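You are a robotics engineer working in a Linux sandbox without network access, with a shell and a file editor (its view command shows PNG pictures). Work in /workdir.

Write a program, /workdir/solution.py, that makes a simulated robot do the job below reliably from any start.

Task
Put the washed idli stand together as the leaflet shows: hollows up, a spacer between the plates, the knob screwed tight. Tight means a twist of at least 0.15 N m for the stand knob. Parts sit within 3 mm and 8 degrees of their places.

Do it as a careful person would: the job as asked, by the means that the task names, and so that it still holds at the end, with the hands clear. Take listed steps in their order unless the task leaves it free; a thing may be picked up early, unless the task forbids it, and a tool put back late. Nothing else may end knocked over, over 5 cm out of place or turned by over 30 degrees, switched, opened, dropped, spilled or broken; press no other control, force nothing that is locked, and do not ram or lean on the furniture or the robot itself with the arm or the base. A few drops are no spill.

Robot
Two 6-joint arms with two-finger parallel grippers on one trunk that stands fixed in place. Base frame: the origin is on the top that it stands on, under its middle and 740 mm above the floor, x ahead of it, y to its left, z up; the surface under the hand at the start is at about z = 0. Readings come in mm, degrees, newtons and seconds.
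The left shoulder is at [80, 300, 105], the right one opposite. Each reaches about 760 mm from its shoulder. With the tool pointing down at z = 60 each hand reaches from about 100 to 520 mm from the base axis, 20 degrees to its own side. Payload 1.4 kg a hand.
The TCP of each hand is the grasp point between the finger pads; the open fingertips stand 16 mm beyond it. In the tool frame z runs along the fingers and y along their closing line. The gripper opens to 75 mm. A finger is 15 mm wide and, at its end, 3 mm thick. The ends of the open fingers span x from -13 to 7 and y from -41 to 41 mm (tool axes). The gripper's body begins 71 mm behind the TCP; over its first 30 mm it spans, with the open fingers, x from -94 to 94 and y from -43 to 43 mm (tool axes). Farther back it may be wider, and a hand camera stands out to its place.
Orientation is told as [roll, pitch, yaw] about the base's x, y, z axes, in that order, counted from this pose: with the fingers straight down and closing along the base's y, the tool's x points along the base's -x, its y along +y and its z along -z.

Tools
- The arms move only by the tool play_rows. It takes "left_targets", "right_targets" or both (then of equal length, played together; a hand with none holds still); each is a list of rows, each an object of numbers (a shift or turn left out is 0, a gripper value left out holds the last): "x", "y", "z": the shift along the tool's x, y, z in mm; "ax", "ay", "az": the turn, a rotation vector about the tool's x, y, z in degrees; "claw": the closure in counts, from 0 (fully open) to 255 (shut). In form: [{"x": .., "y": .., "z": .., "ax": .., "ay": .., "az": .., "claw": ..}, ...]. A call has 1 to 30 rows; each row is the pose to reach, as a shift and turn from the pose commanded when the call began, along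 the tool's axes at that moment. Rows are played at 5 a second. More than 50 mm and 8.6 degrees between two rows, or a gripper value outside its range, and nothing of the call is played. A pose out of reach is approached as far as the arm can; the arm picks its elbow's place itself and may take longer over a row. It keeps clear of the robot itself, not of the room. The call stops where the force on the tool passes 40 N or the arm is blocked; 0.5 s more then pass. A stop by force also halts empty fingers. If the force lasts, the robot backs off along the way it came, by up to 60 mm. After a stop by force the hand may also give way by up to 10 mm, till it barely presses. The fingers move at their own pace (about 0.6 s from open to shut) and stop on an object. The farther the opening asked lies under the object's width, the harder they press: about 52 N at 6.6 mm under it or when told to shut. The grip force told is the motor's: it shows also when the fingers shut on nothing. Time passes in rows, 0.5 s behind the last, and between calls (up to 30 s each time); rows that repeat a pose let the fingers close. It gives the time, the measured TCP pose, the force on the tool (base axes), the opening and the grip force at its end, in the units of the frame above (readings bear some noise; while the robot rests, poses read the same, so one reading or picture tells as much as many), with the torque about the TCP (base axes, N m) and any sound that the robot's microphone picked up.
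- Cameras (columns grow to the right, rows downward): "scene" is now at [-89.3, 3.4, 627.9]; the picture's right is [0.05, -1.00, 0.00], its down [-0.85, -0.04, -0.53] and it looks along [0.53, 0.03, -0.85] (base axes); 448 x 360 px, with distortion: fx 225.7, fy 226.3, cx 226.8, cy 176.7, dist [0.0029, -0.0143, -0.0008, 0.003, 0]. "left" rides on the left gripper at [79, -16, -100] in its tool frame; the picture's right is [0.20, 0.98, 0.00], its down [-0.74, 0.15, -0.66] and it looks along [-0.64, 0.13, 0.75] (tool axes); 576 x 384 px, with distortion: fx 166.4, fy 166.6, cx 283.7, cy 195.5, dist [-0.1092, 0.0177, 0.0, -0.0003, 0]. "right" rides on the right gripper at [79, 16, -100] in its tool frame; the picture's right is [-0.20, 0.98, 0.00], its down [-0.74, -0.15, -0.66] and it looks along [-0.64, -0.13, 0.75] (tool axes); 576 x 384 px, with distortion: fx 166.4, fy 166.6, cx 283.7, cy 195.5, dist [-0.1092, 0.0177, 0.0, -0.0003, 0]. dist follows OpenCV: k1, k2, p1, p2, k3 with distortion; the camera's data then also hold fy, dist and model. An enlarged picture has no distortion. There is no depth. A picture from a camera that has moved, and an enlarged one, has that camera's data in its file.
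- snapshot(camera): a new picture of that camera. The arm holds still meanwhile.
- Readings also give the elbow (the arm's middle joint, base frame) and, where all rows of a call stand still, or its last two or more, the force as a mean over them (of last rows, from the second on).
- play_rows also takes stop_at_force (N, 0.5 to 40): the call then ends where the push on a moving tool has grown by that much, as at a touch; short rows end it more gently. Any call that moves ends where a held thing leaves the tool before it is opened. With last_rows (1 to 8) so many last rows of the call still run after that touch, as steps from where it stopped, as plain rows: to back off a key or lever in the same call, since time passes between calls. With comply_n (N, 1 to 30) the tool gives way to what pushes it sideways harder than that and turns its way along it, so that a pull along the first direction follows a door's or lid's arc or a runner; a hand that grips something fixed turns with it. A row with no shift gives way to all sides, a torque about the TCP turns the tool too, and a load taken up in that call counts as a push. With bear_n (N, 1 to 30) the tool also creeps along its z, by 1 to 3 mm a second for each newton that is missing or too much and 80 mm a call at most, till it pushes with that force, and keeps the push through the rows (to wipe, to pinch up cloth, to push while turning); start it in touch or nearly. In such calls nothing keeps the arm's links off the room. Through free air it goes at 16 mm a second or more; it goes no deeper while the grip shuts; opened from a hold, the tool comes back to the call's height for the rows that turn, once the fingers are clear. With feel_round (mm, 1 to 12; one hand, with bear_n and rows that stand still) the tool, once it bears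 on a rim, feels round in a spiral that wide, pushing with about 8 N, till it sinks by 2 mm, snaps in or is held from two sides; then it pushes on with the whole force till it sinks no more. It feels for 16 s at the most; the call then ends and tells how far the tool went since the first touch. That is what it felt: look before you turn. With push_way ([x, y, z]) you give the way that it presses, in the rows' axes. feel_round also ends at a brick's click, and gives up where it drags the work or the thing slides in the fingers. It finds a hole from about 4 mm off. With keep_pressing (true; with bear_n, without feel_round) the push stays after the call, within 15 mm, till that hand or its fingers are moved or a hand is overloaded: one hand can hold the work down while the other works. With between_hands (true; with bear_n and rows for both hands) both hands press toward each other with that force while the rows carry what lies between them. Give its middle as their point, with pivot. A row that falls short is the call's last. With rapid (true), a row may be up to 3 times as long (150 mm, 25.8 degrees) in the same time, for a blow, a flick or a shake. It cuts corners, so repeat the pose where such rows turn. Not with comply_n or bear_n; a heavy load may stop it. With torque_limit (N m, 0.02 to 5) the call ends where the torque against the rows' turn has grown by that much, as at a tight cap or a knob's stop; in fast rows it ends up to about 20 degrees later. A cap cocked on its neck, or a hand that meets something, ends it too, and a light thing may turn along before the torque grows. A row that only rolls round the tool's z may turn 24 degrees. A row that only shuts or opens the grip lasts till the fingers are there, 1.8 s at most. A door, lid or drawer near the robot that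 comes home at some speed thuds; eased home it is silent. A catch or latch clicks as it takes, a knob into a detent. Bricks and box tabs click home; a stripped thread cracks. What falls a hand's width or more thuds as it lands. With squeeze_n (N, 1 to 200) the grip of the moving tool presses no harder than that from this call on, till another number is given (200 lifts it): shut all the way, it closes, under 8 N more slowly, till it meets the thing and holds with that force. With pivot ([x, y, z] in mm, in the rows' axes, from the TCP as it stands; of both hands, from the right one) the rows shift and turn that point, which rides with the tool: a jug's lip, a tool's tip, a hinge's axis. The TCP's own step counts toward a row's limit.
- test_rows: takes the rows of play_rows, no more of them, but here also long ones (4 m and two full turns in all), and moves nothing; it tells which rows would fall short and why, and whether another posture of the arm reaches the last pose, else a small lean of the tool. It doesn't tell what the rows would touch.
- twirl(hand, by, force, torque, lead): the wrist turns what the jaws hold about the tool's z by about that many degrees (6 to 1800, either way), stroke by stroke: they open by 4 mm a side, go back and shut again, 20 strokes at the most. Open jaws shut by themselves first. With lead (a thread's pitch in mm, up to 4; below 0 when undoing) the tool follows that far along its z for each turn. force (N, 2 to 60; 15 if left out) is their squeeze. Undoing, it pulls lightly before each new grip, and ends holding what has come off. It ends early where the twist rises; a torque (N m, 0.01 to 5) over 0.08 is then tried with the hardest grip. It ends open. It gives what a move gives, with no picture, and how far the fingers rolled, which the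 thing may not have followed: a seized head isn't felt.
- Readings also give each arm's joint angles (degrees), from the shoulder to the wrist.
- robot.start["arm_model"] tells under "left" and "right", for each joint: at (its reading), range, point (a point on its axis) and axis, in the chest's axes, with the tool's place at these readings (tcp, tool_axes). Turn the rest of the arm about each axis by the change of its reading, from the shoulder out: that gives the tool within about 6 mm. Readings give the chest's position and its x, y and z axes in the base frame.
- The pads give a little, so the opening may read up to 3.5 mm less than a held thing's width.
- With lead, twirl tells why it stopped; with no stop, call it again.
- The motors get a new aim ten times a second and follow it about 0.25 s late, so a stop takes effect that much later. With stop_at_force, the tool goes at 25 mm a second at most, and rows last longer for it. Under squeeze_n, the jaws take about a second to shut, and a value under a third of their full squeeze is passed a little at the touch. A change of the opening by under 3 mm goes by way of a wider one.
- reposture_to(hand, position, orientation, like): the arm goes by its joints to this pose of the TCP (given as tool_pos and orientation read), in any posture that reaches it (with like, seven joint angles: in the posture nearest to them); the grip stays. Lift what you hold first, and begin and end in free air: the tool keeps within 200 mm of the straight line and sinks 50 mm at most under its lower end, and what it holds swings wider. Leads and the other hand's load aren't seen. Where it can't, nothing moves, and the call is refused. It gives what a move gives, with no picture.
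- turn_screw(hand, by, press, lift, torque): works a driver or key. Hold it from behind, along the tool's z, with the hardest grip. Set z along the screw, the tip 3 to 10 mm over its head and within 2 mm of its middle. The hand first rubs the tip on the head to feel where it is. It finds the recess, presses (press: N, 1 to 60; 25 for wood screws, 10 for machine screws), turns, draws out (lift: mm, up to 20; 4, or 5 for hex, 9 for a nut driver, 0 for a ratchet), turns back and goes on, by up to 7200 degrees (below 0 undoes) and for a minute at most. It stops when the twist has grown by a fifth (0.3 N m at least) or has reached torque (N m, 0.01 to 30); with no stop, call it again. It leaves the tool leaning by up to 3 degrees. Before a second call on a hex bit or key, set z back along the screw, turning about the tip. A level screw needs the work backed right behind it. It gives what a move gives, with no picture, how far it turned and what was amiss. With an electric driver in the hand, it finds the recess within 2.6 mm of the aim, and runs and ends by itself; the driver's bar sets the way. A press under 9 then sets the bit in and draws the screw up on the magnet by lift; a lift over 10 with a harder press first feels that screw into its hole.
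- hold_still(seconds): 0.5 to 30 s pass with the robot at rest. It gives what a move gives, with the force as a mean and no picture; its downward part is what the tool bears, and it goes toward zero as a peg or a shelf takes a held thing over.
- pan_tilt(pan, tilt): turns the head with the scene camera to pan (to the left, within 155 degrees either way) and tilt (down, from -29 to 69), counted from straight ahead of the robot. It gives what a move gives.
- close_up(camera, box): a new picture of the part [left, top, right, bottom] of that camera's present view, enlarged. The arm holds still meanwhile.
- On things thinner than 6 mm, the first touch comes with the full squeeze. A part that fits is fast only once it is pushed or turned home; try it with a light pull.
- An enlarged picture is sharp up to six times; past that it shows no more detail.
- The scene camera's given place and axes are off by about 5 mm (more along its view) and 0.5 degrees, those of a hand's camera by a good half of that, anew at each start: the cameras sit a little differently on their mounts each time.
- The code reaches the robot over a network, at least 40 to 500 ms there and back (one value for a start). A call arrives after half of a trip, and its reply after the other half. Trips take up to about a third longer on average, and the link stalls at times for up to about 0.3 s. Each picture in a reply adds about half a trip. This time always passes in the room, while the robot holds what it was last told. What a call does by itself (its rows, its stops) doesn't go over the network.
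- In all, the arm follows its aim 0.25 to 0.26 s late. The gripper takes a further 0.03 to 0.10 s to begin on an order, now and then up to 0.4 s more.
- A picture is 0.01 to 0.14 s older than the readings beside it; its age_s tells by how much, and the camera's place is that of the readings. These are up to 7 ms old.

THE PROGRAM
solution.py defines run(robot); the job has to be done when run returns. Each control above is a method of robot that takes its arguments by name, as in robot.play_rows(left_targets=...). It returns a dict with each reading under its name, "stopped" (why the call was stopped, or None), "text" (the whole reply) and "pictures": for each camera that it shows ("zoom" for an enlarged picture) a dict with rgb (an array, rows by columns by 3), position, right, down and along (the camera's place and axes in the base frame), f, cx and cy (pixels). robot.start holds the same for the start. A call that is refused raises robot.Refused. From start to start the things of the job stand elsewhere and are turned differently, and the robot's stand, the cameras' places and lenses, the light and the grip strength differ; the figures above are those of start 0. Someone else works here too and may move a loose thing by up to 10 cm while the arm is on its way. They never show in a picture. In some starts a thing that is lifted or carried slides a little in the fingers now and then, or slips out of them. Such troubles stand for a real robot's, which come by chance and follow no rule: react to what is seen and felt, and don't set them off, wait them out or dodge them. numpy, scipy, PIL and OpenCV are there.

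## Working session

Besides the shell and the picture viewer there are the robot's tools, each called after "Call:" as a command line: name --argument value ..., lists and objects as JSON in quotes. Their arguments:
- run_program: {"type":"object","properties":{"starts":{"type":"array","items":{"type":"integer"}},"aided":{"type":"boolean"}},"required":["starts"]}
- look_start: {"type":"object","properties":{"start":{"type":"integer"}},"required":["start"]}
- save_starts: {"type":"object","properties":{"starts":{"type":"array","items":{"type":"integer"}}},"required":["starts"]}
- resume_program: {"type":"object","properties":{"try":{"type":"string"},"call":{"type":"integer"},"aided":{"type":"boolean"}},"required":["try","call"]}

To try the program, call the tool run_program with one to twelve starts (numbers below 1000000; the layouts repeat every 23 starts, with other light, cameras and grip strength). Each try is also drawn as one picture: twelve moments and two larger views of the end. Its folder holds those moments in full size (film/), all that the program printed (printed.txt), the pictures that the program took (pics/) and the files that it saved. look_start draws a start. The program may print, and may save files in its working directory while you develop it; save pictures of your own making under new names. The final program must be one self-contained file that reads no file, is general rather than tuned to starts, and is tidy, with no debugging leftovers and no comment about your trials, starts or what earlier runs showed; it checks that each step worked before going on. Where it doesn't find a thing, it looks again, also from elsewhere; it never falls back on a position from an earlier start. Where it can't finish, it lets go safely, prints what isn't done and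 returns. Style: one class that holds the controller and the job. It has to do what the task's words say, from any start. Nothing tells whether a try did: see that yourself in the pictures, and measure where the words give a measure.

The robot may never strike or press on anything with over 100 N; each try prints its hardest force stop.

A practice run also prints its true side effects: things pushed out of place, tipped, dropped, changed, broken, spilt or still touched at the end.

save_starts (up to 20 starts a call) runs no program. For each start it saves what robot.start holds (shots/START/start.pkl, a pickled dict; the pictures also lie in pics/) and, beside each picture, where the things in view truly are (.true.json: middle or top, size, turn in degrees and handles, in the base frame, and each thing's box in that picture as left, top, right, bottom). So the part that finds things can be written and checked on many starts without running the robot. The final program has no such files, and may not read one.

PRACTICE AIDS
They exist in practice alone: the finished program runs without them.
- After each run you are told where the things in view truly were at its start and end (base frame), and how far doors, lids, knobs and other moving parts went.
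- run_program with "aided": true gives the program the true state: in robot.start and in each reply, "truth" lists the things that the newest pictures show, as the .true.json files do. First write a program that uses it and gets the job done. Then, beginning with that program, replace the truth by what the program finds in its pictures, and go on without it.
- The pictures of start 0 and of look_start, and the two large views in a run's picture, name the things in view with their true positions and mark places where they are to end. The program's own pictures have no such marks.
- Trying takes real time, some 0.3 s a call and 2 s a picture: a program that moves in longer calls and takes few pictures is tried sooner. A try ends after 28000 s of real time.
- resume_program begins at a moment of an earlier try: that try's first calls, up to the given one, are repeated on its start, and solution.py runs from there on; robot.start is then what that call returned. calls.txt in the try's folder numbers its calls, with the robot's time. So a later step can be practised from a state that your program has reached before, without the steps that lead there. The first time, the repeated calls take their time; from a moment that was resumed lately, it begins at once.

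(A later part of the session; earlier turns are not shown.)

```bash
cd /workdir && sed -n 900,1370p solution.py
```

```text
            return np.log((2 * colours[:, 1] + 1) / (colours[:, 0] + colours[:, 2] + 1))

        counter = np.median(green(self.patch(np.array([150.0, 0, 0]), 140)))
        return TRAY_FLOOR if np.mean(green(self.patch(point, 20)) > counter + 0.1) > 0.35 else 0.0

    @staticmethod
    def attitudes(kind, fallen):
        """The ways in which a part can be turned when at rest."""
        if not fallen or kind == 'foot':
            return [np.eye(3)]
        if kind == 'spacer':
            return [np.eye(3)] + [rot([0, 0, heading]) @ rot([0, 90, 0]) for heading in range(0, 180, 15)]
        lying = [rot([0, 0, heading]) @ rot([0, tip, 0]) for heading in range(0, 360, 15) for tip in (75, 90)]
        return [np.eye(3), *lying, rot([180, 0, 0])]

    def taken(self, view, frame, plate_radius):
        """Whether the frame shows, in a panorama, at the same place as something else that is known."""
        places = [(part[:3, 3], radius) for kind, radius in (('spacer', 22), ('knob', 30)) for part in self.loose[kind]]
        places += [(plate[:3, 3], plate_radius) for plate in self.loose['plate'] + self.stack[::2]]
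        places += [(np.array([x, y, height]), 0.8 * radius) for x, y, radius, top in self.mounts()
                   for height in range(0, min(top, 250), 60)]
        if self.foot is not None:
            places += [(self.foot + height * UP, 10) for height in range(20, 140, 10)]
        here = project(view, frame[:3, 3])
        beyond = any(apply(inv(board), frame[:3, 3])[0] > -8 and abs(apply(inv(board), frame[:3, 3])[1]) < width / 2
                     for board, width in self.bounds)
        return beyond or any(np.linalg.norm(project(view, point) - here) < radius * self.scale(view, pose(point))
                             for point, radius in places)

    def scan(self, view, kind, fallen, in_plates=False):
        """Yields the poses at which a part seems to rest in a panorama, the likeliest first."""
        if in_plates:
            plates = self.loose['plate'] + self.stack[::2][-1:]
            floors = [plate[:3, 3] + point for plate in plates for point in ring(42, -8, 8)]
        else:
            rows, columns = np.mgrid[30:view['grey'].shape[0]:60, 30:view['grey'].shape[1]:60].reshape(2, -1)
            shown = np.c_[columns, rows][view['grey'][rows, columns] > 0]
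            floors = on_plane(view, view['frame'], shown, TRAY_FLOOR / 2)
        found = [self.match(view, kind, pose(point + footing(kind, axes) * UP, axes), 25, 2.0 if fallen else 1.5)
                 for point in floors for axes in self.attitudes(kind, fallen)]
        plate_radius, offered = 10 if in_plates else 100 if kind == 'foot' else 72, []
        for frame, score in sorted(found, key=lambda entry: -entry[1]):
            if score < SURE[kind] + 0.1:
                return
            if not self.taken(view, frame, plate_radius) and all(apart(frame[:3, 3], other) > 15 for other in offered):
                offered.append(frame[:3, 3])
                yield frame

    def grounded(self, kind, frame, eye):
        """The frame moved along the line of sight to the height at which the part rests there."""
        height = footing(kind, frame[:3, :3])
        if frame[2, 3] - height > TRAY_FLOOR + 5:
            return frame
        height += 0.0 if kind == 'foot' else self.floor(frame[:3, 3])
        return shifted(frame, (frame[:3, 3] - eye) * (height - frame[2, 3]) / (frame[2, 3] - eye[2]))

    def missing(self, kind):
        """How many things of this kind are still needed and not found."""
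        if kind == 'foot':
            return int(self.foot is None)
        return ORDER[len(self.stack):].count(kind) - len(self.loose[kind]) - sum(
            held is not None and held[0] == kind for held in self.held.values())

    def sort_plates(self, plates):
        """Tells the stand's top plate from the loose ones, among plates that are seen."""
        for plate in plates:
            if self.stack and self.foot is None and self.is_top_plate(plate):
                self.place_stand(plate)
            elif all(np.linalg.norm(gap(plate, other)[:3]) > 10 for other in self.loose['plate'] + self.stack[::2]):
                self.loose['plate'].append(plate)

    def survey(self):
        """Finds the stand and the parts that stand upright in view of the head."""
        self.park(*HANDS)
        first = self.view is None
        self.view = self.panorama('scene', *COUNTER, zoom=4.4)
        self.foot, self.loose, last = None, {kind: [] for kind in self.loose}, self.foot
        plates = self.find_plates(self.view, pose([300, 0, TRAY_FLOOR + DECK]), 900)
        self.sort_plates(filter(is_found, [self.see_plate('scene', plate) for plate in plates]))
        if first and self.loose['plate']:
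            before = self.camera('scene')
            self.level_head()
            self.view['frame'] = self.camera('scene') @ inv(before) @ self.view['frame']
        self.find_bounds()
        for kind in ('knob', 'spacer') if self.stack else ('foot', 'knob', 'spacer'):
            for frame in self.scan(self.view, kind, fallen=False) if self.missing(kind) > 0 else ():
                frame = self.grounded(kind, frame, self.view['frame'][:3, 3])
                if kind == 'foot' or all(apart(frame[:3, 3], place) > 15 for place in self.doubtful):
                    self.note(kind, self.see(kind, 'scene', frame))
                if self.missing(kind) <= 0:
                    break
        if self.foot is None and last is not None and self.is_covered(last):
            self.foot = last

    def is_covered(self, place):
        """Whether a loose plate lies over a stand at this place, and so may hide it."""
        return any(apart(plate[:3, 3], place) < 1.5 * PLATE_R for plate in self.loose['plate'])

    def note(self, kind, frame):
        if frame is not None and kind == 'foot':
            self.place_stand(frame)
        elif frame is not None:
            self.loose[kind].append(frame)

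    def peer(self, point, distance):
        """Takes a free hand's camera over a point. Returns the hand, or None."""
        for hand in sorted(HANDS, key=lambda hand: apart(point, self.shoulder[hand])):
            for turn, tilt in ((0, -15), (0, 5), (50, 0), (-50, 0), (0, 25),
                               (80, 10), (-80, 10), (80, 30), (-80, 30), (0, 40)):
                joints = None if self.held[hand] else self.view_posture(hand, point, turn, tilt, 0, distance)
                if joints is not None:
                    with suppress(Mishap):
                        self.park(other_hand(hand))
                        self.follow(hand, self.route(hand, joints))
                        return hand
        return None

    def inspect(self, kind, frame):
        """Looks closely at what seems to be a part. Returns the pose that fits best if it is one, else None."""
        hand = self.peer(frame[:3, 3], 200)
        if hand is None:
            return None
        picture = self.look(hand, apply(pose(frame[:3, 3]), ring(90 if kind == 'foot' else 45)))
        floor = frame[:3, 3] - footing(kind, frame[:3, :3]) * UP
        fits = [self.find_shape(picture, kind, pose(floor + footing(kind, axes) * UP, axes), 14)
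                for axes in self.attitudes(kind, fallen=True)]
        frame, quality = max(fits, key=lambda fit: fit[1])
        return frame if quality > SURE[kind] + 0.12 else None

    def search(self):
        """Looks for whatever is missing, fallen or not: from the head, from the hands, and lastly in the plates."""
        def views():
            yield self.view, False
            for point in self.hidden_places():
                hand = self.peer(point, 260)
                if hand is not None:
                    yield self.panorama(hand, point[:2] - 170, point[:2] + 170, zoom=2.5), False
            yield self.view, True

        def wanted():
            return [kind for kind in ('plate', 'foot', 'knob', 'spacer') if self.missing(kind) > 0]

        for view, in_plates in views() if wanted() else ():
            for kind in wanted():
                if kind == 'plate' or kind == 'foot' and self.stack:
                    self.sort_plates(self.find_plates(view, pose([300, 0, TRAY_FLOOR + DECK]), 900))
                    continue
                for frame in islice(self.scan(view, kind, True, in_plates), 5 if in_plates else 3):
                    self.note(kind, self.inspect(kind, self.grounded(kind, frame, view['frame'][:3, 3])))
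                    if self.missing(kind) <= 0:
                        break
            if not wanted():
                return

    def hidden_places(self):
        """Points in the head's blind areas: behind the shoulders and the stand, then all over the counter."""
        screens = [self.shoulder[hand] for hand in HANDS[::-1]] + ([] if self.foot is None else [self.foot])
        others = [(x, side * y, 0.0) for side in (-1, 1)
                  for x, y in ((60, 480), (260, 560), (460, 420), (320, 200), (100, 110))]
        return [behind(screen, self.head[:3, 3], 130) for screen in screens] + list(np.array(others))

    # ---- the stand ----

    def top_plate(self):
        return self.stack[(len(self.stack) - 1) // 2 * 2]

    def top_deck(self):
        """The height that the deck of the stand's top plate should have."""
        return FIRST_DECK + (len(self.stack) - 1) // 2 * STOREY

    def is_top_plate(self, plate):
        """Whether a plate can be the stand's top one. A load on its rim tips that on the rod, which also raises it."""
        steepest = 35 if apart(plate[:3, 3], self.top_plate()[:3, 3]) < 50 else 5
        return slope(plate) < steepest and -7 < plate[2, 3] - self.top_deck() < 7 + slope(plate) / 4

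    def place_stand(self, seen):
        """Notes where the foot or the top plate is seen. The foot's z keeps that camera's error in height."""
        if self.stack:
            self.stack[(len(self.stack) - 1) // 2 * 2] = seen
        self.foot = (seen[:3, 3] - (self.top_deck() * UP if self.stack else 0)) * [1, 1, slope(seen) < 4]

    def stand_pose(self):
        return self.top_plate() if self.stack else pose(self.foot)

    def see_stand(self, camera):
        return self.see('plate' if self.stack else 'foot', camera, self.stand_pose())

    def locate_stand(self, camera):
        """Measures the stand's place anew. Returns whether it is still about where it was."""
        seen = self.see_stand(camera)
        if seen is None or not (self.is_top_plate(seen) if self.stack else abs(seen[2, 3]) < 7):
            return False
        self.place_stand(seen)
        return True

    def is_staggered(self, kind):
        """Whether the next part's turn matters: a plate's hollows go between those of the plate below."""
        return kind == 'plate' and bool(self.stack)

    def seat(self, kind):
        """Where the next part belongs; the knob, where it meets the thread."""
        height = self.top_deck() + (STOREY if kind == 'plate' else BELOW[kind]) + KNOB_PLAY * (kind == 'knob')
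        return pose(self.foot + height * UP, rot([0, 0, yaw_of(self.top_plate()) + 45 if self.stack else 0]))

    # ---- choosing grips ----

    @staticmethod
    def grips(kind, for_stand):
        """The ways to hold an upright part, as poses of the tool in its frame, each with its tilt."""
        for tilt in (14, 22, 30, 38) if kind == 'plate' else (22, 30, 38) if for_stand else (8, 22, 30, 38, 45):
            axes = attitude(0, tilt)
            if kind == 'plate':
                yield from ((tilt, pose([0, side * 78, 7.5] - axes @ [2.5, 0, 11], axes)) for side in (-1, 1))
            else:
                yield tilt, pose(HOLD[kind] * UP - axes @ PAD, axes)

    def ease(self, hand, tool, rise, hull, obstacles, floor=3.0):
        """A score for how well the arm works between this pose and one higher by rise; -inf if it cannot."""
        heading = np.degrees(np.arctan2(-tool[0, 1], tool[1, 1]))
        if abs(wrap(heading - self.bearing(hand, tool[:3, 3]), 360)) > 115:
            return -np.inf
        high = self.solve(hand, shifted(tool, rise * UP), spare=3)
        low = None if high is None else self.solve(hand, tool, high, spare=3)
        if low is None:
            return -np.inf
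        room = min(self.clearance(hand, joints, hull, obstacles, floor) for joints in (low, high))
        if room < 2.5:
            return -np.inf
        spare = min(self.spare(hand, joints) for joints in (low, high))
        failures = sum(other == hand and np.abs(gap(tool, tried)).max() < 25 for other, tried in self.spoilt)
        return min(spare, 12) / 8 + min(room, 20) / 10 - (low[5] / 90) ** 2 - ((low[4] - 90) / 50) ** 2 - 2 * failures

    def put_scores(self, hand, kind, grip, target, part=None):
        """How well a part in this grip can be put at target, for each turn of the target by ten degrees more."""
        on_stand = apart(target[:3, 3], self.foot) < 10
        rise = self.foot[2] + ROD_TOP + HOVER + BELOW[kind] - target[2, 3] if on_stand else 40
        hull = self.hull(hand, WIDTH[kind] + 16, loaded=False)
        obstacles = self.obstacles([part, self.foot] if on_stand else [part])
        tools = [spun(target, 10 * step) @ grip for step in range(36)]
        scores = np.array([self.ease(hand, tool, rise, hull, obstacles) for tool in tools])
        if kind == 'plate':  # The hand should not hide the plate from the head.
            away = (target - self.head)[:2, 3] / apart(target[:3, 3], self.head[:3, 3])
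            scores += [np.clip((tool - target)[:2, 3] @ away / 40, -2, 0.5) for tool in tools]
        return scores

    def around(self, part):
        """The obstacles to a hand that takes this part, which may lie in a plate or hang on the rod."""
        plates = self.loose['plate'] + self.stack[::2]
        under = [plate for plate in plates if apart(plate[:3, 3], part[:3, 3]) < 85 and plate[2, 3] < part[2, 3] + 12]
        return self.obstacles([part, *under] + [self.foot] * self.on_rod(part))

    def on_rod(self, part):
        return self.foot is not None and apart(part[:3, 3], self.foot) < 6

    def lift_for(self, kind, part):
        """How far a part must be lifted to come clear of the rod or of its place on the counter."""
        return ROD_TOP + HOVER + BELOW[kind] - part[2, 3] if self.on_rod(part) else 40.0

    def plan(self, hand, kind, part, target, staggered=False):
        """The best grip for taking an upright part to target, and its score."""
        if max(apart(frame[:3, 3], self.shoulder[hand]) for frame in (part, target)) > 640:
            return -np.inf, None
        hull, obstacles, options = self.hull(hand, WIDTH[kind] + 16), self.around(part), []
        for tilt, grip in self.grips(kind, self.on_rod(target)):
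            puts = self.put_scores(hand, kind, grip, target, part)
            for step in range(36) if puts.max() > -np.inf else ():
                hold = turned(np.eye(4), 10 * step) @ grip
                if not self.in_sight(hand, part @ hold, part[:3, 3] - 8 * UP):
                    continue
                pick = self.ease(hand, part @ hold, self.lift_for(kind, part), hull, obstacles) - tilt / 25
                options += [(pick + put, hold, spun(target, 10 * other) @ grip) for other, put in enumerate(puts)
                            if pick + put > -np.inf and not (staggered and (step - other) % 9)]
        for score, grip, end in sorted(options, key=lambda option: -option[0]):
            if self.allows(hand, part @ grip) and self.allows(hand, end):
                return score, grip
        return -np.inf, None

    def choose(self, kind, part, target, staggered=False):
        """The best hand and grip for taking an upright part to target; the grip is None if none will do."""
        (_, grip), hand = max(((self.plan(hand, kind, part, target, staggered), hand) for hand in HANDS),
                              key=lambda option: option[0][0])
        return hand, grip

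    def aim(self, hand, kind, grip, target, staggered=False, part=None):
        """The target, turned about the vertical as best suits a hand with this grip; or None."""
        scores = self.put_scores(hand, kind, grip, target, part)
        scores[staggered * np.arange(36) % 9 > 0] = -np.inf
        targets = [spun(target, 10 * step) for step in np.argsort(-scores) if scores[step] > -np.inf]
        return next((target for target in targets if self.allows(hand, target @ grip)), None)

    def free_spots(self, kind, part, hands=HANDS):
        """Level, empty places between the arms where a part can be set down, the handiest for these hands first."""
        def is_bare(point):
            return kind == 'plate' or np.log(self.patch(point, radius) + 12).std(axis=0).max() < 0.08

        radius = PLATE_R if kind == 'plate' else 22
        obstacles, spots = np.vstack([self.obstacles([part]), [*self.foot[:2], PLATE_R + 25, 0]]), []
        for x, y in np.mgrid[90:460:20, -300:301:20].reshape(2, -1).T:
            point = np.array([x, y, 0.0])
            room = (np.linalg.norm(obstacles[:, :2] - point[:2], axis=1) - obstacles[:, 2]).min() - radius
            floors = {self.floor(point + more) for more in ring(radius / 2 + 5, count=8)} if room > 12 else ()
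            if len(floors) == 1 and is_bare(point):
                stretch = max(abs(apart(point, self.shoulder[hand]) - 220) for hand in hands)
                spots.append((stretch - 2 * min(room, 70), point + floors.pop() * UP))
        chosen = []
        for _, point in sorted(spots, key=lambda spot: spot[0]):
            if all(apart(point, other) > 55 for other in chosen):
                chosen.append(point)
        return chosen[:8]

    def landing(self, hand, kind, grip, spots, part=None):
        """The pose at one of the spots in which a part in this grip can be set down most nearly upright; or None."""
        ends = [pose([0, 0, 0], attitude(0, tilt)) @ inv(grip) for tilt in (-32, -26, -20, 32, 38, 44)]
        ends = [end for end in ends if lean_of(kind, end) < (32 if kind == 'spacer' else 125)]
        for end, spot in product(sorted(ends, key=lambda end: lean_of(kind, end)), spots):
            target = self.aim(hand, kind, grip, pose(spot + footing(kind, end[:3, :3]) * UP, end[:3, :3]), part=part)
            if target is not None:
                return target
        return None

    def plan_relay(self, kind, part):
        """A hand, its grip and a spot from which a hand can take the part on to the stand; or None."""
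        for spot in self.free_spots(kind, part):
            target = pose(spot + BELOW[kind] * UP)
            if self.within_reach(kind, target):
                hand, grip = self.choose(kind, part, target)
                if grip is not None:
                    return hand, grip, [spot]
        return None

    @contextmanager
    def supposing(self, **state):
        """Lets plans be made for another state of the job."""
        actual = {name: getattr(self, name) for name in state}
        vars(self).update(state)
        try:
            yield
        finally:
            vars(self).update(actual)

    def within_reach(self, kind, part):
        return self.choose(kind, part, self.seat(kind))[1] is not None

    def plan_carry(self, place):
        """The hand, its heading and its tilt for carrying the stand straight to place; or None."""
        options, obstacles = [], self.obstacles([self.foot])
        for hand, tilt, turn in product(HANDS, (22, 30, 38), range(-50, 51, 25)):
            heading = self.bearing(hand, (self.foot + place) / 2) + turn
            ends = [shifted(self.wrench(heading, tilt), shift) for shift in (0, place - self.foot)]
            score = sum(self.ease(hand, end, 28, self.hull(hand, 50), obstacles) for end in ends)
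            options.append((score - apart(self.foot, self.shoulder[hand]) / 100, hand, heading, tilt, ends))
        for score, hand, heading, tilt, ends in sorted(options, key=lambda option: -option[0]):
            if score > -np.inf and all(self.allows(hand, end) for end in ends):
                return hand, heading, tilt
        return None

    def stand_places(self, point):
        """Places on the bare counter to which the stand has a clear way, those well away from the point first."""
        obstacles, places = self.obstacles([self.foot]), []
        for x, y in np.mgrid[150:401:25, -175:176:25].reshape(2, -1).T:
            way = np.linspace(self.foot, [x, y, self.foot[2]], 12)
            room = (np.linalg.norm(way[:, None, :2] - obstacles[:, :2], axis=2) - obstacles[:, 2]).min(axis=1) - PLATE_R
            gain = min(apart(way[-1], point), 230) - apart(self.foot, point)
            if gain > 25 and room[-1] > 15 and room.min() > min(room[0] - 1, 8) and not any(
                    self.floor(way[-1] + more) for more in ring(55, count=12)):
                places.append((0.3 * apart(way[-1], self.foot) - gain - min(room[-1], 50), way[-1]))
        return [place for _, place in sorted(places, key=lambda entry: entry[0])]

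    def plan_room(self, kind, part):
        """A place for the stand that leaves a hand room to take the part, else the one farthest from it; or None."""
        places = list(islice(filter(self.plan_carry, self.stand_places(part[:3, 3])), 6))
        for place in places if is_upright(kind, part) else ():
            with self.supposing(foot=place):
                if self.within_reach(kind, part):
                    return place
        return places[0] if places else None

    def plan_righting(self, kind, part):
        """A hand, its grip and spots for setting a fallen part down as nearly upright as can be; or None."""
        along = np.degrees(np.arctan2(part[1, 2], part[0, 2]))
        pinch = apply(part, (HOLD[kind] if kind == 'knob' else 0) * UP) + 2 * UP
        spots, obstacles, options = {hand: self.free_spots(kind, part, [hand]) for hand in HANDS}, self.around(part), []
        for hand, heading, tilt in product(HANDS, (along, along + 180), (-20, -10, 0, 25, 35, 42)):
            tool = pose(pinch - attitude(heading, tilt) @ PAD, attitude(heading, tilt))
            score = self.ease(hand, tool, 40, self.hull(hand, WIDTH[kind] + 16), obstacles, floor=-3)
            if score > -np.inf and self.in_sight(hand, tool, part[:3, 3]) and self.allows(hand, tool):
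                target = self.landing(hand, kind, inv(part) @ tool, spots[hand], part)
                if target is not None and lean_of(kind, target) < lean_of(kind, part) - 45:
                    options.append((score - lean_of(kind, target) / 4, hand, inv(part) @ tool, spots[hand]))
        return max(options, key=lambda option: option[0])[1:] if options else None

    # ---- carrying parts ----

    def reach(self, hand, goal, **options):
        """Moves the tool straight to goal."""
        stopped = self.line(hand, goal, **options)
        if stopped:
            raise Mishap(f'the {hand} hand was stopped: {stopped}')

    def fly(self, hand, goal):
        """Moves the tool to goal on a way that keeps clear of things."""
        joints = self.solve(hand, goal, spare=0.5)
        if joints is None:
            raise Mishap(f'the {hand} arm cannot reach where it should')
        self.follow(hand, self.route(hand, joints))

    def lift(self, hand, height):
        """Lifts the tool straight up, also where it has been pressing on something. Returns whether it got there."""
        return self.settle(hand, shifted(self.tool(hand), height * UP), within=6, tries=3) < 6

    def holds(self, hand, kind):
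        opening, force = self.reading[hand + '_opening'], self.reading[hand + '_grasp_force']
        return max(0.5, WIDTH[kind] - 3.6) < opening < WIDTH[kind] + 3 and force > 2

    def carried(self, hand):
        """The pose of the part in the hand."""
        return self.tool(hand) @ self.held[hand][1]

    def bring(self, hand, goal):
        """The tool's pose that has the part in the hand at goal."""
        return goal @ inv(self.held[hand][1])

    def see_at_hand(self, hand, kind, near):
        """Looks at a part from the hand, and at a plate from the head too where the hand cannot make it out."""
        seen = self.see(kind, hand, near)
        return self.see(kind, 'scene', near) if seen is None and kind == 'plate' else seen

    def straddle(self, hand, goal):
        """Lowers the open fingers gently onto goal."""
        self.reach(hand, shifted(goal, 18 * UP))
        self.settle(hand, shifted(goal, 16 * UP), within=1.2, tries=2)
        self.reach(hand, shifted(goal, 2 * UP), stride=5, stop_at_force=14)
        self.settle(hand, goal, within=1.0, tries=3)

    def pick(self, hand, kind, part, grip):
        """Takes a loose part and lifts it. A grip that fails is noted, so that another is tried next time."""
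        self.park(other_hand(hand))
        self.claw(hand, WIDTH[kind] + 14)
        self.spoilt.append((hand, part @ grip))
        self.fly(hand, shifted(part @ grip, 40 * UP))
        seen = self.see_at_hand(hand, kind, part)
        if seen is None or np.abs(gap(seen, part) / [1, 1, 1, 1.5, 1.5, 1.5]).max() > 7:
            self.doubtful.append(part[:3, 3])
            raise Mishap(f'the {kind} is no longer where it was')
        goal = seen @ grip
        self.straddle(hand, goal)
        closer = self.see_at_hand(hand, kind, seen)
        if closer is not None or is_upright(kind, seen):  # From close by, a fallen part may merge with its shadow.
            seen = closer
        if seen is None or np.abs(gap(seen @ grip, self.tool(hand)) / [1, 1, 1, 2, 2, 2]).max() > 4:
            self.doubtful.append(part[:3, 3])
            raise Mishap(f'the {kind} is not between the fingers')
        self.claw(hand, 0, squeeze_n=200)
        if not self.holds(hand, kind):
            raise Mishap(f'the fingers missed the {kind}')
        self.held[hand], self.origin = (kind, inv(self.tool(hand)) @ seen), seen
        self.loose[kind] = [other for other in self.loose[kind] if other is not part]
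        self.reach(hand, shifted(goal, (self.lift_for(kind, part) - 5) * UP))
        self.check_grip(hand)
        self.spoilt.pop()

    def check_grip(self, hand):
        """Makes sure that the part is still held, and measures how it sits in the fingers."""
        kind = self.held[hand][0]
        if not self.holds(hand, kind):
            raise Mishap(f'the {kind} slipped out of the fingers')
        for camera in ('scene', hand) if kind == 'plate' else (hand,):
            seen = self.see(kind, camera, self.carried(hand), held=True)
            if seen is not None:
                pinch = apply(self.tool(hand), PAD)
                slide = np.linalg.norm(apply(seen @ inv(self.carried(hand)), pinch) - pinch)
```

```bash
cd /workdir && sed -n 1370,1833p solution.py
```

```text
                slide = np.linalg.norm(apply(seen @ inv(self.carried(hand)), pinch) - pinch)
                self.held[hand] = (kind, inv(self.tool(hand)) @ seen) if slide < 14 else None
                if self.held[hand] is None:
                    raise Mishap(f'the {kind} slipped out of the fingers')
                return
        raise Mishap(f'the {kind} cannot be made out in the fingers')

    def hover(self, hand, target, height, staggered=False):
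        """Carries the held part to a height over target. Returns the target, turned as the part is."""
        kind, grip = self.held[hand]
        target = self.aim(hand, kind, inv(grip), target, staggered)
        if target is None:
            raise Mishap(f'the {hand} arm cannot bring the {kind} to its place')
        self.fly(hand, self.bring(hand, shifted(target, height * UP)))
        return target

    def approach(self, hand, kind):
        """Carries the held part over the rod, making sure that the stand is still there. Returns the part's seat."""
        seen_from_aside = None
        for _ in range(3):
            seat = self.seat(kind)
            seat = self.hover(hand, seat, self.lift_for(kind, seat), self.is_staggered(kind))
            sights = filter(is_found, map(self.see_stand, (hand, 'scene')))
            if any(np.abs(gap(seen, self.stand_pose()) * [1, 1, 0, 1, 1, 1]).max() < 5 for seen in sights):
                return seat
            if seen_from_aside is not None and apart(seen_from_aside, self.foot) < 3:
                return seat
            seen_from_aside = self.foot
            self.hover(hand, pose(self.shoulder[hand] * [1, 1, 0] + [240, 0, 80]), 25)
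            if not self.locate_stand('scene'):
                break
            self.check_grip(hand)
        raise Mishap('the stand is no longer where it was')

    def thread(self, hand, kind, seat):
        """Lowers the bore of the held part onto the rod's tip, trying a little to each side if it stays on top."""
        def over(height):
            return self.bring(hand, pose(self.foot + aside + (ROD_TOP + MOUTH[kind] + height) * UP, seat[:3, :3]))

        for ahead, sideways in ((0, 0), (0, 0), (2.5, 0), (-2.5, 0), (0, 2.5), (0, -2.5)):
            across = self.tool(hand)[:3, 1] * [1, 1, 0]
            aside = ahead * np.cross(across, UP) + sideways * across
            self.check_grip(hand)
            self.settle(hand, over(7), within=1.5, tries=2)
            if kind != 'plate' and not self.locate_stand(hand):
                self.locate_stand('scene')
            self.check_grip(hand)
            self.settle(hand, over(3), within=0.7)
            for height in (-1, -5, -9):
                self.reach(hand, over(height), stride=2)
            self.check_grip(hand)
            if self.carried(hand)[2, 3] < self.foot[2] + ROD_TOP + MOUTH[kind] - 4:
                return
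            self.reach(hand, over(14), stride=5)
        raise Mishap(f'the {kind} does not go onto the rod')

    def lower(self, hand, kind, target, rise):
        """Brings the held part straight down to target, lets go of it and lifts the hand by rise."""
        def level(height):
            return self.bring(hand, shifted(target, height * UP))

        way = self.carried(hand)[2, 3] - target[2, 3]
        for height in np.linspace(way, 5, int(way / 20) + 2)[1:] if way > 7 else ():
            self.reach(hand, level(height), stride=6)
        if kind == 'plate' or not self.on_rod(target):
            self.check_grip(hand)
        self.settle(hand, level(0.5), within=1.2, tries=3)
        if not self.holds(hand, kind) or np.linalg.norm(gap(target, self.carried(hand))[:3]) > 6:
            raise Mishap(f'the {kind} does not get down to its place')
        self.claw(hand, WIDTH[kind] + 14)
        self.held[hand] = None
        self.lift(hand, rise)

    def set_down(self, hand, target):
        """Sets the held part down on the counter or a tray."""
        kind = self.held[hand][0]
        self.fly(hand, self.bring(hand, shifted(target, 35 * UP)))
        self.lower(hand, kind, target, rise=35)

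    def carry_stand(self, place):
        """Lifts the stand a little by its top and sets it down at place."""
        plan, top = self.plan_carry(place), 'knob' if len(self.stack) == len(ORDER) else 'rod'
        if plan is None:
            raise Mishap('no arm has room to carry the stand')
        hand, heading, tilt = plan
        self.claw(hand, WIDTH[top] + 14)
        self.fly(hand, shifted(self.wrench(heading, tilt), 28 * UP))
        self.follow_stand(hand)
        self.straddle(hand, self.wrench(heading, tilt))
        self.claw(hand, 0, squeeze_n=200)
        start, shift = self.tool(hand), (place - self.foot) * [1, 1, 0]
        for way in (10 * UP, shift + 10 * UP, shift):
            if not self.holds(hand, top):
                raise Mishap('the stand is not between the fingers')
            self.reach(hand, shifted(start, way), stride=5)
            self.settle(hand, shifted(start, way), within=1.5, tries=4)
        self.claw(hand, WIDTH[top] + 14)
        self.lift(hand, 28)
        self.place_stand(shifted(self.top_plate(), shift))
        self.park(hand)
        if not self.locate_stand('scene'):
            raise Mishap('the stand is not where it was set down')

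    # ---- checking the stand ----

    def plate_seated(self):
        """Looks whether the next plate is in its place, and if so counts it as placed."""
        seat = self.seat('plate')
        seen = self.see('plate', 'scene', seat)
        if seen is None or abs(seen[2, 3] - seat[2, 3]) > 2.5 or slope(seen) > 4:
            return False
        if self.stack and abs(yaw_of(inv(seat) @ seen)) > 5:
            return False
        self.stack.append(seen)
        self.place_stand(seen)
        return True

    def spacer_seated(self):
        """Feels whether the next spacer, which hardly shows on a plate, is in place, and if so counts it as placed."""
        seat = self.seat('spacer')
        hand, grip = self.choose('spacer', seat, seat)
        if grip is None:
            return False
        above, found = shifted(seat @ grip, self.lift_for('spacer', seat) * UP), False
        self.claw(hand, WIDTH['spacer'] + 14)
        self.fly(hand, above)
        with suppress(Mishap):
            self.straddle(hand, seat @ grip)
            self.claw(hand, 0, squeeze_n=10)
            found = self.holds(hand, 'spacer') and np.linalg.norm(gap(seat @ grip, self.tool(hand))[:3]) < 4
        if found:
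            self.stack.append(seat)
        self.claw(hand, WIDTH['spacer'] + 14)
        self.line(hand, above)
        self.park(hand)
        return found

    def knob_slack(self):
        """How far the knob on the rod stands above the top plate, as the head sees it; None if it is not there."""
        if not self.locate_stand('scene'):
            return None
        down = pose(self.foot + (self.top_deck() + BELOW['knob']) * UP)
        seen = self.see('knob', 'scene', shifted(down, KNOB_PLAY / 2 * UP))
        if seen is None:
            return None
        eye = self.camera('scene')[:3, 3]
        ray = seen[:3, 3] - eye
        point = eye + ray * ((self.foot - eye)[:2] @ ray[:2]) / (ray[:2] @ ray[:2])
        return point[2] - down[2, 3] if apart(point, self.foot) < 3 else None

    def knob_seated(self):
        """Looks whether the knob is down on the thread, and if so counts it as placed."""
        slack = self.knob_slack()
        if slack is None or slack > KNOB_PLAY + 3.5:
            return False
        self.stack.append(self.seat('knob'))
        return True

    # ---- screwing the knob ----

    def wrench(self, heading, tilt, lower=0.0):
        """The tool's pose that has the top of the stand between the fingers: the knob once it is on, else the rod."""
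        axes = attitude(heading, tilt)
        height = ROD_TOP - 5.5
        if len(self.stack) == len(ORDER):
            height = self.top_deck() + self.slack + BELOW['knob'] + HOLD['knob']
        return pose(self.foot + (height - lower) * UP - axes @ PAD, axes)

    def swing(self, hand, tilt, way):
        """The farthest heading, one way round, to which the hand can swing about the knob."""
        heading, hull, obstacles = self.bearing(hand, self.foot), self.hull(hand, 50), self.obstacles([self.foot])
        for further in heading + way * np.arange(0, 63, 6.2):
            if self.ease(hand, self.wrench(further, tilt), 14, hull, obstacles) == -np.inf:
                break
            heading = further
        return heading

    def plan_strokes(self):
        """The hand and its tilt for turning the knob, and the headings at which a stroke begins and ends."""
        options = []
        for hand, tilt in product(HANDS, (22, 30, 38)):
            first, last = self.swing(hand, tilt, 1), self.swing(hand, tilt, -1)
            options.append((first - last - tilt - apart(self.foot, self.shoulder[hand]) / 10, hand, tilt, first, last))
        for _, hand, tilt, first, last in sorted(options, reverse=True):
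            allowed = [angle for angle in np.linspace(first, last, 9) if self.allows(hand, self.wrench(angle, tilt))]
            if allowed and allowed[0] - allowed[-1] > 25:
                return hand, tilt, allowed[0], allowed[-1]
        raise Mishap('no arm has room to turn the knob')

    def follow_stand(self, hand):
        """Measures the stand's place anew. Returns how far the stand has turned since the last look."""
        before = self.top_plate()
        if not self.locate_stand(hand) and not self.locate_stand('scene'):
            raise Mishap('the stand is no longer where it was')
        return abs(yaw_of(inv(before) @ self.top_plate()))

    def arc(self, hand, tilt, start, end, lower=0.0):
        """Postures that swing the hand about the rod from one heading to another."""
        count = int(abs(end - start) / 7.5) + 1
        postures = [self.joints(hand)]
        for part in np.arange(1, count + 1) / count:
            goal = self.wrench(start + (end - start) * part, tilt, lower * part)
            postures.append(self.solve(hand, goal, postures[-1], spare=-1.0))
            if postures[-1] is None:
                raise Mishap(f'the {hand} arm cannot follow the knob')
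        return postures[1:]

    def heading(self, hand, near):
        """The hand's present heading, within half a turn of near."""
        across = self.tool(hand)[:3, 1]
        return near + wrap(np.degrees(np.arctan2(-across[0], across[1])) - near, 360)

    def grasp_knob(self, hand, tilt, heading, squeeze):
        """Swings the open fingers round to this heading, centres them on the knob and shuts them."""
        self.claw(hand, WIDTH['knob'] + 13)
        if self.play(hand, self.arc(hand, tilt, self.heading(hand, heading), heading)):
            raise Mishap(f'the {hand} hand was stopped at the knob')
        self.follow_stand(hand)
        self.settle(hand, self.wrench(heading, tilt), within=1.0, tries=3)
        self.claw(hand, 0, squeeze_n=squeeze)
        if not self.holds(hand, 'knob'):
            raise Mishap('the fingers missed the knob')

    def tighten(self, hand, tilt, first, last):
        """Twists the knob while pressing the stand onto the counter, until the stand slips round with it.

        Under this press that takes about twice the twist that is asked. The motors tell the twist only roughly, so
        they just back up what is seen. Returns the highest twist that they told, and whether the stand slipped."""
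        def pressed(joints, force=PRESS):
            torques = np.degrees(self.jacobian(hand, joints)[2]) / 1000 * -force
            return joints + np.degrees(torques / STIFFNESS)

        self.grasp_knob(hand, tilt, first, 200)
        joints, postures = self.joints(hand), self.arc(hand, tilt, first, last)
        stopped = self.play(hand, [pressed(joints, force) for force in np.linspace(0, PRESS, 7)[1:]])
        twist, slipped, seen = 0.0, False, self.top_plate()
        while postures and seen is not None and not stopped and not slipped and twist < AMPLE_TWIST:
            stopped = self.play(hand, [pressed(postures[0])] * 2, since=pressed(joints))
            joints, twist = postures.pop(0), max(twist, self.reading[hand + '_torque'][2])
            seen = self.see_at_hand(hand, 'plate', self.top_plate())
            slipped = seen is not None and yaw_of(inv(self.top_plate()) @ seen) < -3
        if not stopped:
            self.play(hand, [pressed(joints, force) for force in np.linspace(PRESS, 0, 5)[1:]], since=pressed(joints))
        self.claw(hand, WIDTH['knob'] + 13)
        return twist, slipped

    def run_down(self, hand, tilt, first, last):
        """Turns the knob, stroke by stroke with a light grip, until it bears on the top plate or sticks."""
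        stops = 0
        for _ in range(int(360 * (self.slack / PITCH + 4) / (first - last))):
            self.grasp_knob(hand, tilt, first, 12)
            sink = PITCH * (first - last) / 360 + (3 if self.slack > KNOB_PLAY - 1 else 0)
            stopped = self.play(hand, self.arc(hand, tilt, first, last, sink), torque_limit=0.12)
            followed = self.follow_stand(hand)
            self.slack = max(0.0, self.slack - PITCH * (first - self.heading(hand, last) - followed) / 360)
            stops = stops + 1 if stopped or followed > 12 else 0
            if stops and self.slack < 3 or stops >= 3:
                return
        raise Mishap('the knob does not come down')

    def measure_slack(self):
        """Takes the hands out of the head's view and measures how far the knob has still to go."""
        self.park(*HANDS)
        slack = self.knob_slack()
        if slack is None:
            raise Mishap('the knob cannot be made out on the rod')
        self.slack = float(np.clip(slack, 0, KNOB_PLAY))

    def screw(self):
        """Screws the knob down and tightens it."""
        self.measure_slack()
        hand, tilt, first, last = self.plan_strokes()
        middle = float(np.clip(self.bearing(hand, self.foot), last + 35, max(first - 35, last + 35)))
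        self.claw(hand, WIDTH['knob'] + 13)
        self.fly(hand, shifted(self.wrench(middle, tilt), 28 * UP))
        self.follow_stand(hand)
        self.reach(hand, self.wrench(middle, tilt), stride=5, stop_at_force=14)
        twist = 0.0
        for _ in range(6):
            if twist < TWIST:
                self.run_down(hand, tilt, first, last)
            if self.slack > KNOB_PLAY - 2:
                self.grasp_knob(hand, tilt, last, 25)
                self.play(hand, self.arc(hand, tilt, last, first), torque_limit=0.3)
                raise Mishap('the knob sticks at the top of the thread')
            twist, slipped = self.tighten(hand, tilt, min(first, middle + 35), max(last, middle - 35))
            if twist > (TWIST if slipped else AMPLE_TWIST):
                break
        else:
            raise Mishap('the knob does not get tight')
        self.lift(hand, 25)
        self.measure_slack()
        if self.slack > 3:
            raise Mishap('the knob is not down on the top plate')
        self.tight = True

    # ---- the job ----

    def take_stock(self):
        """Finds the stand and every part that is not on it yet; the next part may be in its place already."""
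        kind = (ORDER + (None,))[len(self.stack)]
        if self.foot is not None and kind == 'plate':
            self.plate_seated()
        self.survey()
        if self.foot is not None and kind == 'knob' and self.knob_seated():
            self.loose[kind] = []
        if self.foot is not None and kind == 'spacer' and self.missing(kind) > 0:
            self.spacer_seated()
        self.search()
        self.park(*HANDS)
        if self.foot is None:
            raise Mishap('the stand cannot be found')

    def prepare(self):
        """Surveys the counter and calibrates both arms on the plates."""
        self.survey()
        if not self.loose['plate']:
            raise Mishap('no plate can be found')
        for hand in HANDS:
            fitted = self.calibrate(hand)
            self.park(hand)
            pairs = [(self.see_plate('scene', plate), plate) for plate in self.loose['plate']]
            if not fitted or any(now is None or np.abs(gap(now, before)).max() > 2 for now, before in pairs):
                raise Mishap(f'the {hand} arm could not be calibrated')
        self.calibrated = True
        self.search()

    def fetch(self, kind):
        """Picks up a part of this kind with a hand that can bring it to the stand. Returns the hand."""
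        def urgency(part):
            raised = max(0.0, part[2, 3] - BELOW[kind] - TRAY_FLOOR)
            return -round(raised / 4), is_upright(kind, part), apart(part[:3, 3], self.foot)

        for _ in range(4):
            self.park(*HANDS)
            if self.foot is None or not (self.locate_stand('scene') or self.is_covered(self.foot)):
                raise Mishap('the stand is not where it was')
            if kind == 'plate':
                self.clear_stand()
            for part in sorted(self.loose[kind], key=urgency):
                if is_upright(kind, part):
                    hand, grip = self.choose(kind, part, self.seat(kind), self.is_staggered(kind))
                    if grip is not None:
                        self.pick(hand, kind, part, grip)
                        return hand
                move = self.plan_relay(kind, part) if is_upright(kind, part) else self.plan_righting(kind, part)
                if move is not None:
                    self.shift(kind, part, *move)
                    break
            else:
                self.make_room(kind)
        raise Mishap(f'the {kind} cannot be brought into a good grip')

    def clear_stand(self):
        """Sets aside the small parts that the next plate would put out of reach."""
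        for kind, part in [(kind, part) for kind in ('spacer', 'knob') for part in self.loose[kind]]:
            if apart(part[:3, 3], self.foot) >= 200 or not is_upright(kind, part):
                continue
            with self.supposing(stack=self.stack + [self.seat('plate')]):
                shut_in = not self.within_reach(kind, part)
            move = self.plan_relay(kind, part) if shut_in else None
            if move is not None:
                self.shift(kind, part, *move)

    def make_room(self, kind):
        """Carries the stand aside for the time being, where it may hide a part or keep the hands from it."""
        parts = [part for part in self.loose[kind] if apart(part[:3, 3], self.foot) < 200]
        if self.missing(kind) > 0 and self.home is None:
            parts.append(pose(behind(self.foot, self.head[:3, 3], 110) + BELOW[kind] * UP))
        place = self.plan_room(kind, parts[0]) if parts and self.stack else None
        if place is None:
            raise Mishap(f'no {kind} is found within reach')
        self.home = self.foot if self.home is None else self.home
        self.carry_stand(place)
        self.take_stock()

    def shift(self, kind, part, hand, grip, spots):
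        """Sets a loose part upright at one of the spots and looks how it has come to rest."""
        self.pick(hand, kind, part, grip)
        grip = inv(self.held[hand][1])
        if is_upright(kind, part):
            target = self.aim(hand, kind, grip, pose(spots[0] + BELOW[kind] * UP))
        else:
            target = self.landing(hand, kind, grip, spots)
        if target is None:
            raise Mishap(f'the {kind} cannot be set down upright')
        self.set_down(hand, target)
        self.park(hand)
        standing = pose(target[:3, 3] * [1, 1, 0] + (self.floor(target[:3, 3]) + BELOW[kind]) * UP)
        seen = self.see(kind, 'scene', standing, surer=0.15)
        if seen is None:
            self.doubtful.append(standing[:3, 3])
            raise Mishap(f'the {kind} does not stand where it was set down')
        self.loose[kind].append(seen)

    def add(self, kind):
        """Puts the next part onto the stand."""
        hand = self.fetch(kind)
        seat = self.approach(hand, kind)
        self.thread(hand, kind, seat)
        seat = pose(self.seat(kind)[:3, 3], seat[:3, :3])
        self.lower(hand, kind, seat, rise=30 if kind == 'plate' else self.lift_for(kind, seat))
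        self.park(hand)
        if kind == 'spacer':  # The fingers had it round the rod and down at its seat.
            self.stack.append(seat)
        elif not (self.plate_seated() if kind == 'plate' else self.knob_seated()):
            raise Mishap(f'the {kind} is not in its place')

    def put_back(self, hand):
        """Sets what the hand still holds down where it was taken from."""
        kind = self.held[hand][0]
        if self.holds(hand, kind) and self.lift(hand, max(0.0, self.lift_for(kind, self.carried(hand)))):
            self.set_down(hand, self.origin)

    def let_go(self):
        """Empties both hands and takes them clear."""
        for hand in HANDS:
            if self.held[hand] is not None:
                with suppress(Mishap):
                    self.put_back(hand)
            self.held[hand] = None
            if not self.is_parked(hand):
                with suppress(Mishap):
                    self.claw(hand, self.reading[hand + '_opening'] + 12)
                    self.lift(hand, np.clip(150 - self.tool(hand)[2, 3], 20, 45))
                    self.park(hand)

    def work(self):
        """Does step after step. After a mishap it lets go, takes stock and tries anew."""
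        mishaps = 0
        while not self.tight or self.home is not None:
            try:
                if mishaps and self.calibrated:
                    self.take_stock()
                if not self.calibrated:
                    self.prepare()
                elif len(self.stack) < len(ORDER):
                    self.add(ORDER[len(self.stack)])
                elif not self.tight:
                    self.screw()
                else:
                    self.carry_stand(self.home)
                    self.home = None
                mishaps = 0
            except Mishap as mishap:
                mishaps += 1
                if mishaps == ATTEMPTS:
                    raise
                print(f'Trying again: {mishap}.')
                self.let_go()

    def run(self):
        try:
            self.work()
            print('The idli stand is put together and its knob is tight.')
        except Exception as trouble:
            self.let_go()
            left = [f'put on a {kind}' for kind in ORDER[len(self.stack):]]
            left += ['tighten the knob'] * (not self.tight) + ['carry the stand back'] * (self.home is not None)
            print(f'Not done, as {trouble}. Still to do: {", ".join(left)}.')


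def run(robot):
    IdliStand(robot).run()
```

```bash
cd /workdir && cat build.sh && cat dbg.py && cat t45.py && cat mkres2.py && ls runs | tail -20
```

```text
#!/bin/sh
cd /workdir; if [ -n "$1" ]; then cat src/[a-z]_*.py src/dev.py "$1" > solution.py; else cat src/[a-z]_*.py src/run.py > solution.py; fi; python3 -m py_compile solution.py
def run(robot):
    s=Dev(robot)
    try: s.run()
    except Exception: s.say(traceback.format_exc()); raise
    finally: s.save()
from off import *
from t5 import draw
def pic(d,n):
    j=json.load(open(f'runs/{d}/pics/{n:03d}_zoom.json')); j={k:np.array(v) if isinstance(v,list) else v for k,v in j.items()}
    j['rgb']=cv2.imread(f'runs/{d}/pics/{n:03d}_zoom.png')[...,::-1].copy(); j['frame']=camera_frame(j); return prep(j)
if __name__=='__main__':
    s=stand(load('028_start49')['start']); ims=[]; lab=[]
    for n in (492,536,578,618):
        p=pic('039_start207',n)
        c=p['frame'][:3,3]; near=pose(on_plane(p,p['frame'],np.array([[288.,192]]),23.5)[0])
        f,q=s.find_shape(p,'knob',near,10); print(n,'centre of the picture',near[:3,3],'fit',gap(f,near),'q%.2f'%q,p['along'])
        ims.append(draw(s,p,'knob',f)); lab.append(n)
        g=f
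        for _ in range(4): g,q=s.find_shape(p,'knob',g,10,held=True)
        print('   free fit',gap(g,near),'q%.2f'%q); ims.append(draw(s,p,'knob',g)); lab.append(n)
    p=pic('039_start203',402); near=pose(on_plane(p,p['frame'],np.array([[288.,192]]),12)[0]); g=s.find_shape(p,'spacer',near,10)[0]
    for _ in range(3): g,q=s.find_shape(p,'spacer',g,10,held=True)
    print(gap(g,near),q); rel=inv(p['frame'])@g; ims.append(draw(s,p,'spacer',g)); lab.append(402); r0=rel
    for n in (405,411,414,423,425,429,436,438,442,451,453,457,465):
        p=pic('039_start203',n); g,q=s.find_shape(p,'spacer',p['frame']@rel,10,held=True); rel=inv(p['frame'])@g
        print(n,gap(g,p['frame']@r0),'q%.2f'%q); ims.append(draw(s,p,'spacer',g)); lab.append(n)
    M=np.zeros((600,1600,3),np.uint8)
    for i,im in enumerate(ims): cv2.putText(im,str(lab[i]),(2,12),0,.4,(255,255,0)); M[i//8*200:i//8*200+200,i%8*200:i%8*200+200]=im
    cv2.imwrite('v/m.png',M[...,::-1])
"""mkres2.py exp.py RUN:state ... -> exp_res.py whose restore() picks the run by the arms' models"""
from off import *
import base64,zlib
D={}
for a in sys.argv[2:]:
    run,k=a.split(':'); L=load(run); st=dict(L['start']); st['pictures']={k_:dict(v,rgb=np.zeros_like(v['rgb'])) for k_,v in st['pictures'].items()}
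    D[run]=(st,L['states'][int(k)],[(r['time'],r['left_tool_pos'],r['right_tool_pos']) for n,c,kk,r in L['calls'] if 'left_tool_pos' in r])
blob=base64.b64encode(zlib.compress(pickle.dumps(D))).decode()
open('exp_res.py','w').write(f'''import base64,zlib,pickle
def restore(cls,robot):
    D=pickle.loads(zlib.decompress(base64.b64decode("{blob}"))); now=robot.start
    key=min(D,key=lambda k:min(abs(t-now['time'])+np.abs(np.r_[l,r]-np.r_[now['left_tool_pos'],now['right_tool_pos']]).sum() for t,l,r in D[k][2]))
    st,state,_=D[key]; print(key)
    robot.start=st; s=cls(robot); s.reading=now
    for k,v in state.items(): setattr(s,k,v)
    return s
'''+open(sys.argv[1]).read())
035_start97
035_start98
035_start99
036_start95
037_start101
038_start57
039_start200
039_start201
039_start202
039_start203
039_start204
039_start205
039_start206
039_start207
039_start208
039_start209
039_start210
039_start211
040_start200
041_start203
```

```bash
cd /workdir && cp solution.py /tmp/keep.py && ./build.sh && diff solution.py final_039.py; cp final_039.py solution.py; cat par.sh; sed -n 1,80p dry.py
```

```text
18d17
< THROAT = 61.0  # the free depth between the fingers behind the TCP
1107,1110c1106,1109
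<     def grips(self, kind, target):
<         """The ways to hold an upright part for target, as poses of the tool in its frame, each with its tilt."""
<         on_rod = self.on_rod(target)
<         for tilt in (14, 22, 30, 38) if kind == 'plate' else (22, 30, 38) if on_rod else (8, 22, 30, 38, 45):
---
>     @staticmethod
>     def grips(kind, for_stand):
>         """The ways to hold an upright part, as poses of the tool in its frame, each with its tilt."""
>         for tilt in (14, 22, 30, 38) if kind == 'plate' else (22, 30, 38) if for_stand else (8, 22, 30, 38, 45):
1114,1117c1113,1114
<                 continue
<             grip = pose(HOLD[kind] * UP - axes @ PAD, axes)
<             if not on_rod or apply(inv(target @ grip), self.foot + ROD_TOP * UP)[2] > -THROAT:
<                 yield tilt, grip
---
>             else:
>                 yield tilt, pose(HOLD[kind] * UP - axes @ PAD, axes)
1166c1163
<         for tilt, grip in self.grips(kind, target):
---
>         for tilt, grip in self.grips(kind, self.on_rod(target)):
#!/bin/sh
# par.sh script lo hi [arg]
cd /workdir; export OMP_NUM_THREADS=1
timeout ${T:-560} python3 $1 "range($2,$3,2)" $4 > /tmp/a.txt 2>&1 &
timeout ${T:-560} python3 $1 "range($2+1,$3,2)" $4 > /tmp/b.txt 2>&1; wait; cat /tmp/a.txt /tmp/b.txt
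"""kinematic dry run of the whole job on the stored layouts, with noise and a moved thing"""
from lay import *
import traceback
R={'plate':80,'spacer':9,'knob':17}
class Dry(IdliStand):
    q=None
    def joints(s,h,told=None): return s.q[h].copy()
    def told_tool(s,h): return super().told_tool(h) if s.q is None else s.chain(h,s.q[h])[0]
    def play(s,h,P,since=None,**o): s.q[h]=np.array(P[-1])
    def claw(s,h,o,**k): s.reading[h+'_opening']=min(75,o if o else s.reading[h+'_opening']-14)
    def holds(s,h,k): return True
    def see(s,kind,cam,near,held=False,surer=0): return near.copy()
    def see_plate(s,c,near,reach=0): return near
    def look(s,*a): return None
    def find_plates(s,*a): return []
    def survey(s):
        for h in HANDS: s.park(h)
    def search(s): pass
    def take_stock(s): s.survey()
    def short_rows(s,h,P): return []
    def allows(s,h,t): return True
    def calibrate(s,h):
        s.count=0; super().calibrate(h); s.error[h]=np.zeros(24); s.ev.append('v%d'%s.count); return True
    def route(s,h,g,margin=22.):
        r=super().route(h,g,margin)
        if r is None: s.ev.append('NOWAY(%s %s -> %s)'%(h[0],s.q[h].round(),g.round()))
        else: s.count=getattr(s,'count',0)+1
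        return r
    def knob_slack(s): return s.slack
    def run_down(s,h,t,a,b): s.grasp_knob(h,t,a,12); s.play(h,s.arc(h,t,a,b)); s.slack=0
    def tighten(s,*a): super().tighten(*a); return .3,True
    def shift(s,kind,*a): s.ev.append('SHIFT '+kind); super().shift(kind,*a)
    def set_down(s,h,t): s.ev.append('down%s/%.0f'%(t[:2,3],lean_of(s.held[h][0],t))); super().set_down(h,t)
    def carry_stand(s,p): s.ev.append('CARRY%s'%(p-s.foot)[:2].round()); super().carry_stand(p)
    def pick(s,h,kind,part,g): s.ev.append(kind[0]+h[0].upper()); super().pick(h,kind,part,g)
    def add(s,kind):
        if len(s.stack)==s.when: s.when=-1; s.disturb(kind)
        super().add(kind)
    def disturb(s,kind):
        rng=s.rng; what='stand' if rng.random()<.3 else kind; part=min(s.loose[kind],key=lambda p:apart(p[:3,3],s.foot))
        for _ in range(200):
            a=rng.uniform(0,7); d=rng.uniform(50,100)*np.array([np.cos(a),np.sin(a),0])
            p,r,ob=(s.foot+d,80 if s.stack else 60,s.obstacles([s.foot])) if what=='stand' else (part[:3,3]+d,R[kind],s.obstacles([part]))
            if (np.linalg.norm(ob[:,:2]-p[:2],axis=1)-ob[:,2]).min()<r+5 or any(apply(inv(b),p*[1,1,0])[0]>-r-25 and abs(apply(inv(b),p)[1])<w/2+r for b,w in s.bounds): continue
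            if what=='stand' and any(s.floor(p+m) for m in ring(42,count=12)): continue
            break
        else: return
        if what=='stand':
            s.foot=p; s.stack=[shifted(f,d) for f in s.stack]
        else: s.loose[kind]=[q for q in s.loose[kind] if q is not part]+[shifted(part,d)]
        s.ev.append('<%s to %s>'%(what,p[:2].round()))
def trial(seed,calib_only=False):
    n=seed%23; D=LAY[n]; rng=np.random.default_rng(seed)
    class Rb: start=dict(D['start']); Refused=KeyError
    s=Dry(Rb); s.q={h:PARK.copy() for h in HANDS}; s.ev=[]; s.rng=rng; s.when=rng.integers(8) if seed>=23 else -1
    off=np.r_[rng.normal(0,5,2),0]*(seed>=23)
    s.view=dict(D['view'],colour=D['view']['colour'].astype(np.float32)); s.bounds=[(shifted(b,off),w) for b,w in D['bounds']]; s.foot=D['foot']+off; s.loose={k:[shifted(p,off) for p in v] for k,v in D['loose'].items()}
    out=''; t0=time.time()
    try:
        s.prepare() if calib_only else s.work()
    except Mishap as e: out='FAIL %s'%e
    except Exception: out='CRASH '+traceback.format_exc()
    print(seed,'L%d'%n,*s.ev[:30],out,'%.0fs'%(time.time()-t0),flush=True)
if __name__=='__main__':
    for seed in eval(sys.argv[1]): trial(seed,len(sys.argv)>2)
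```

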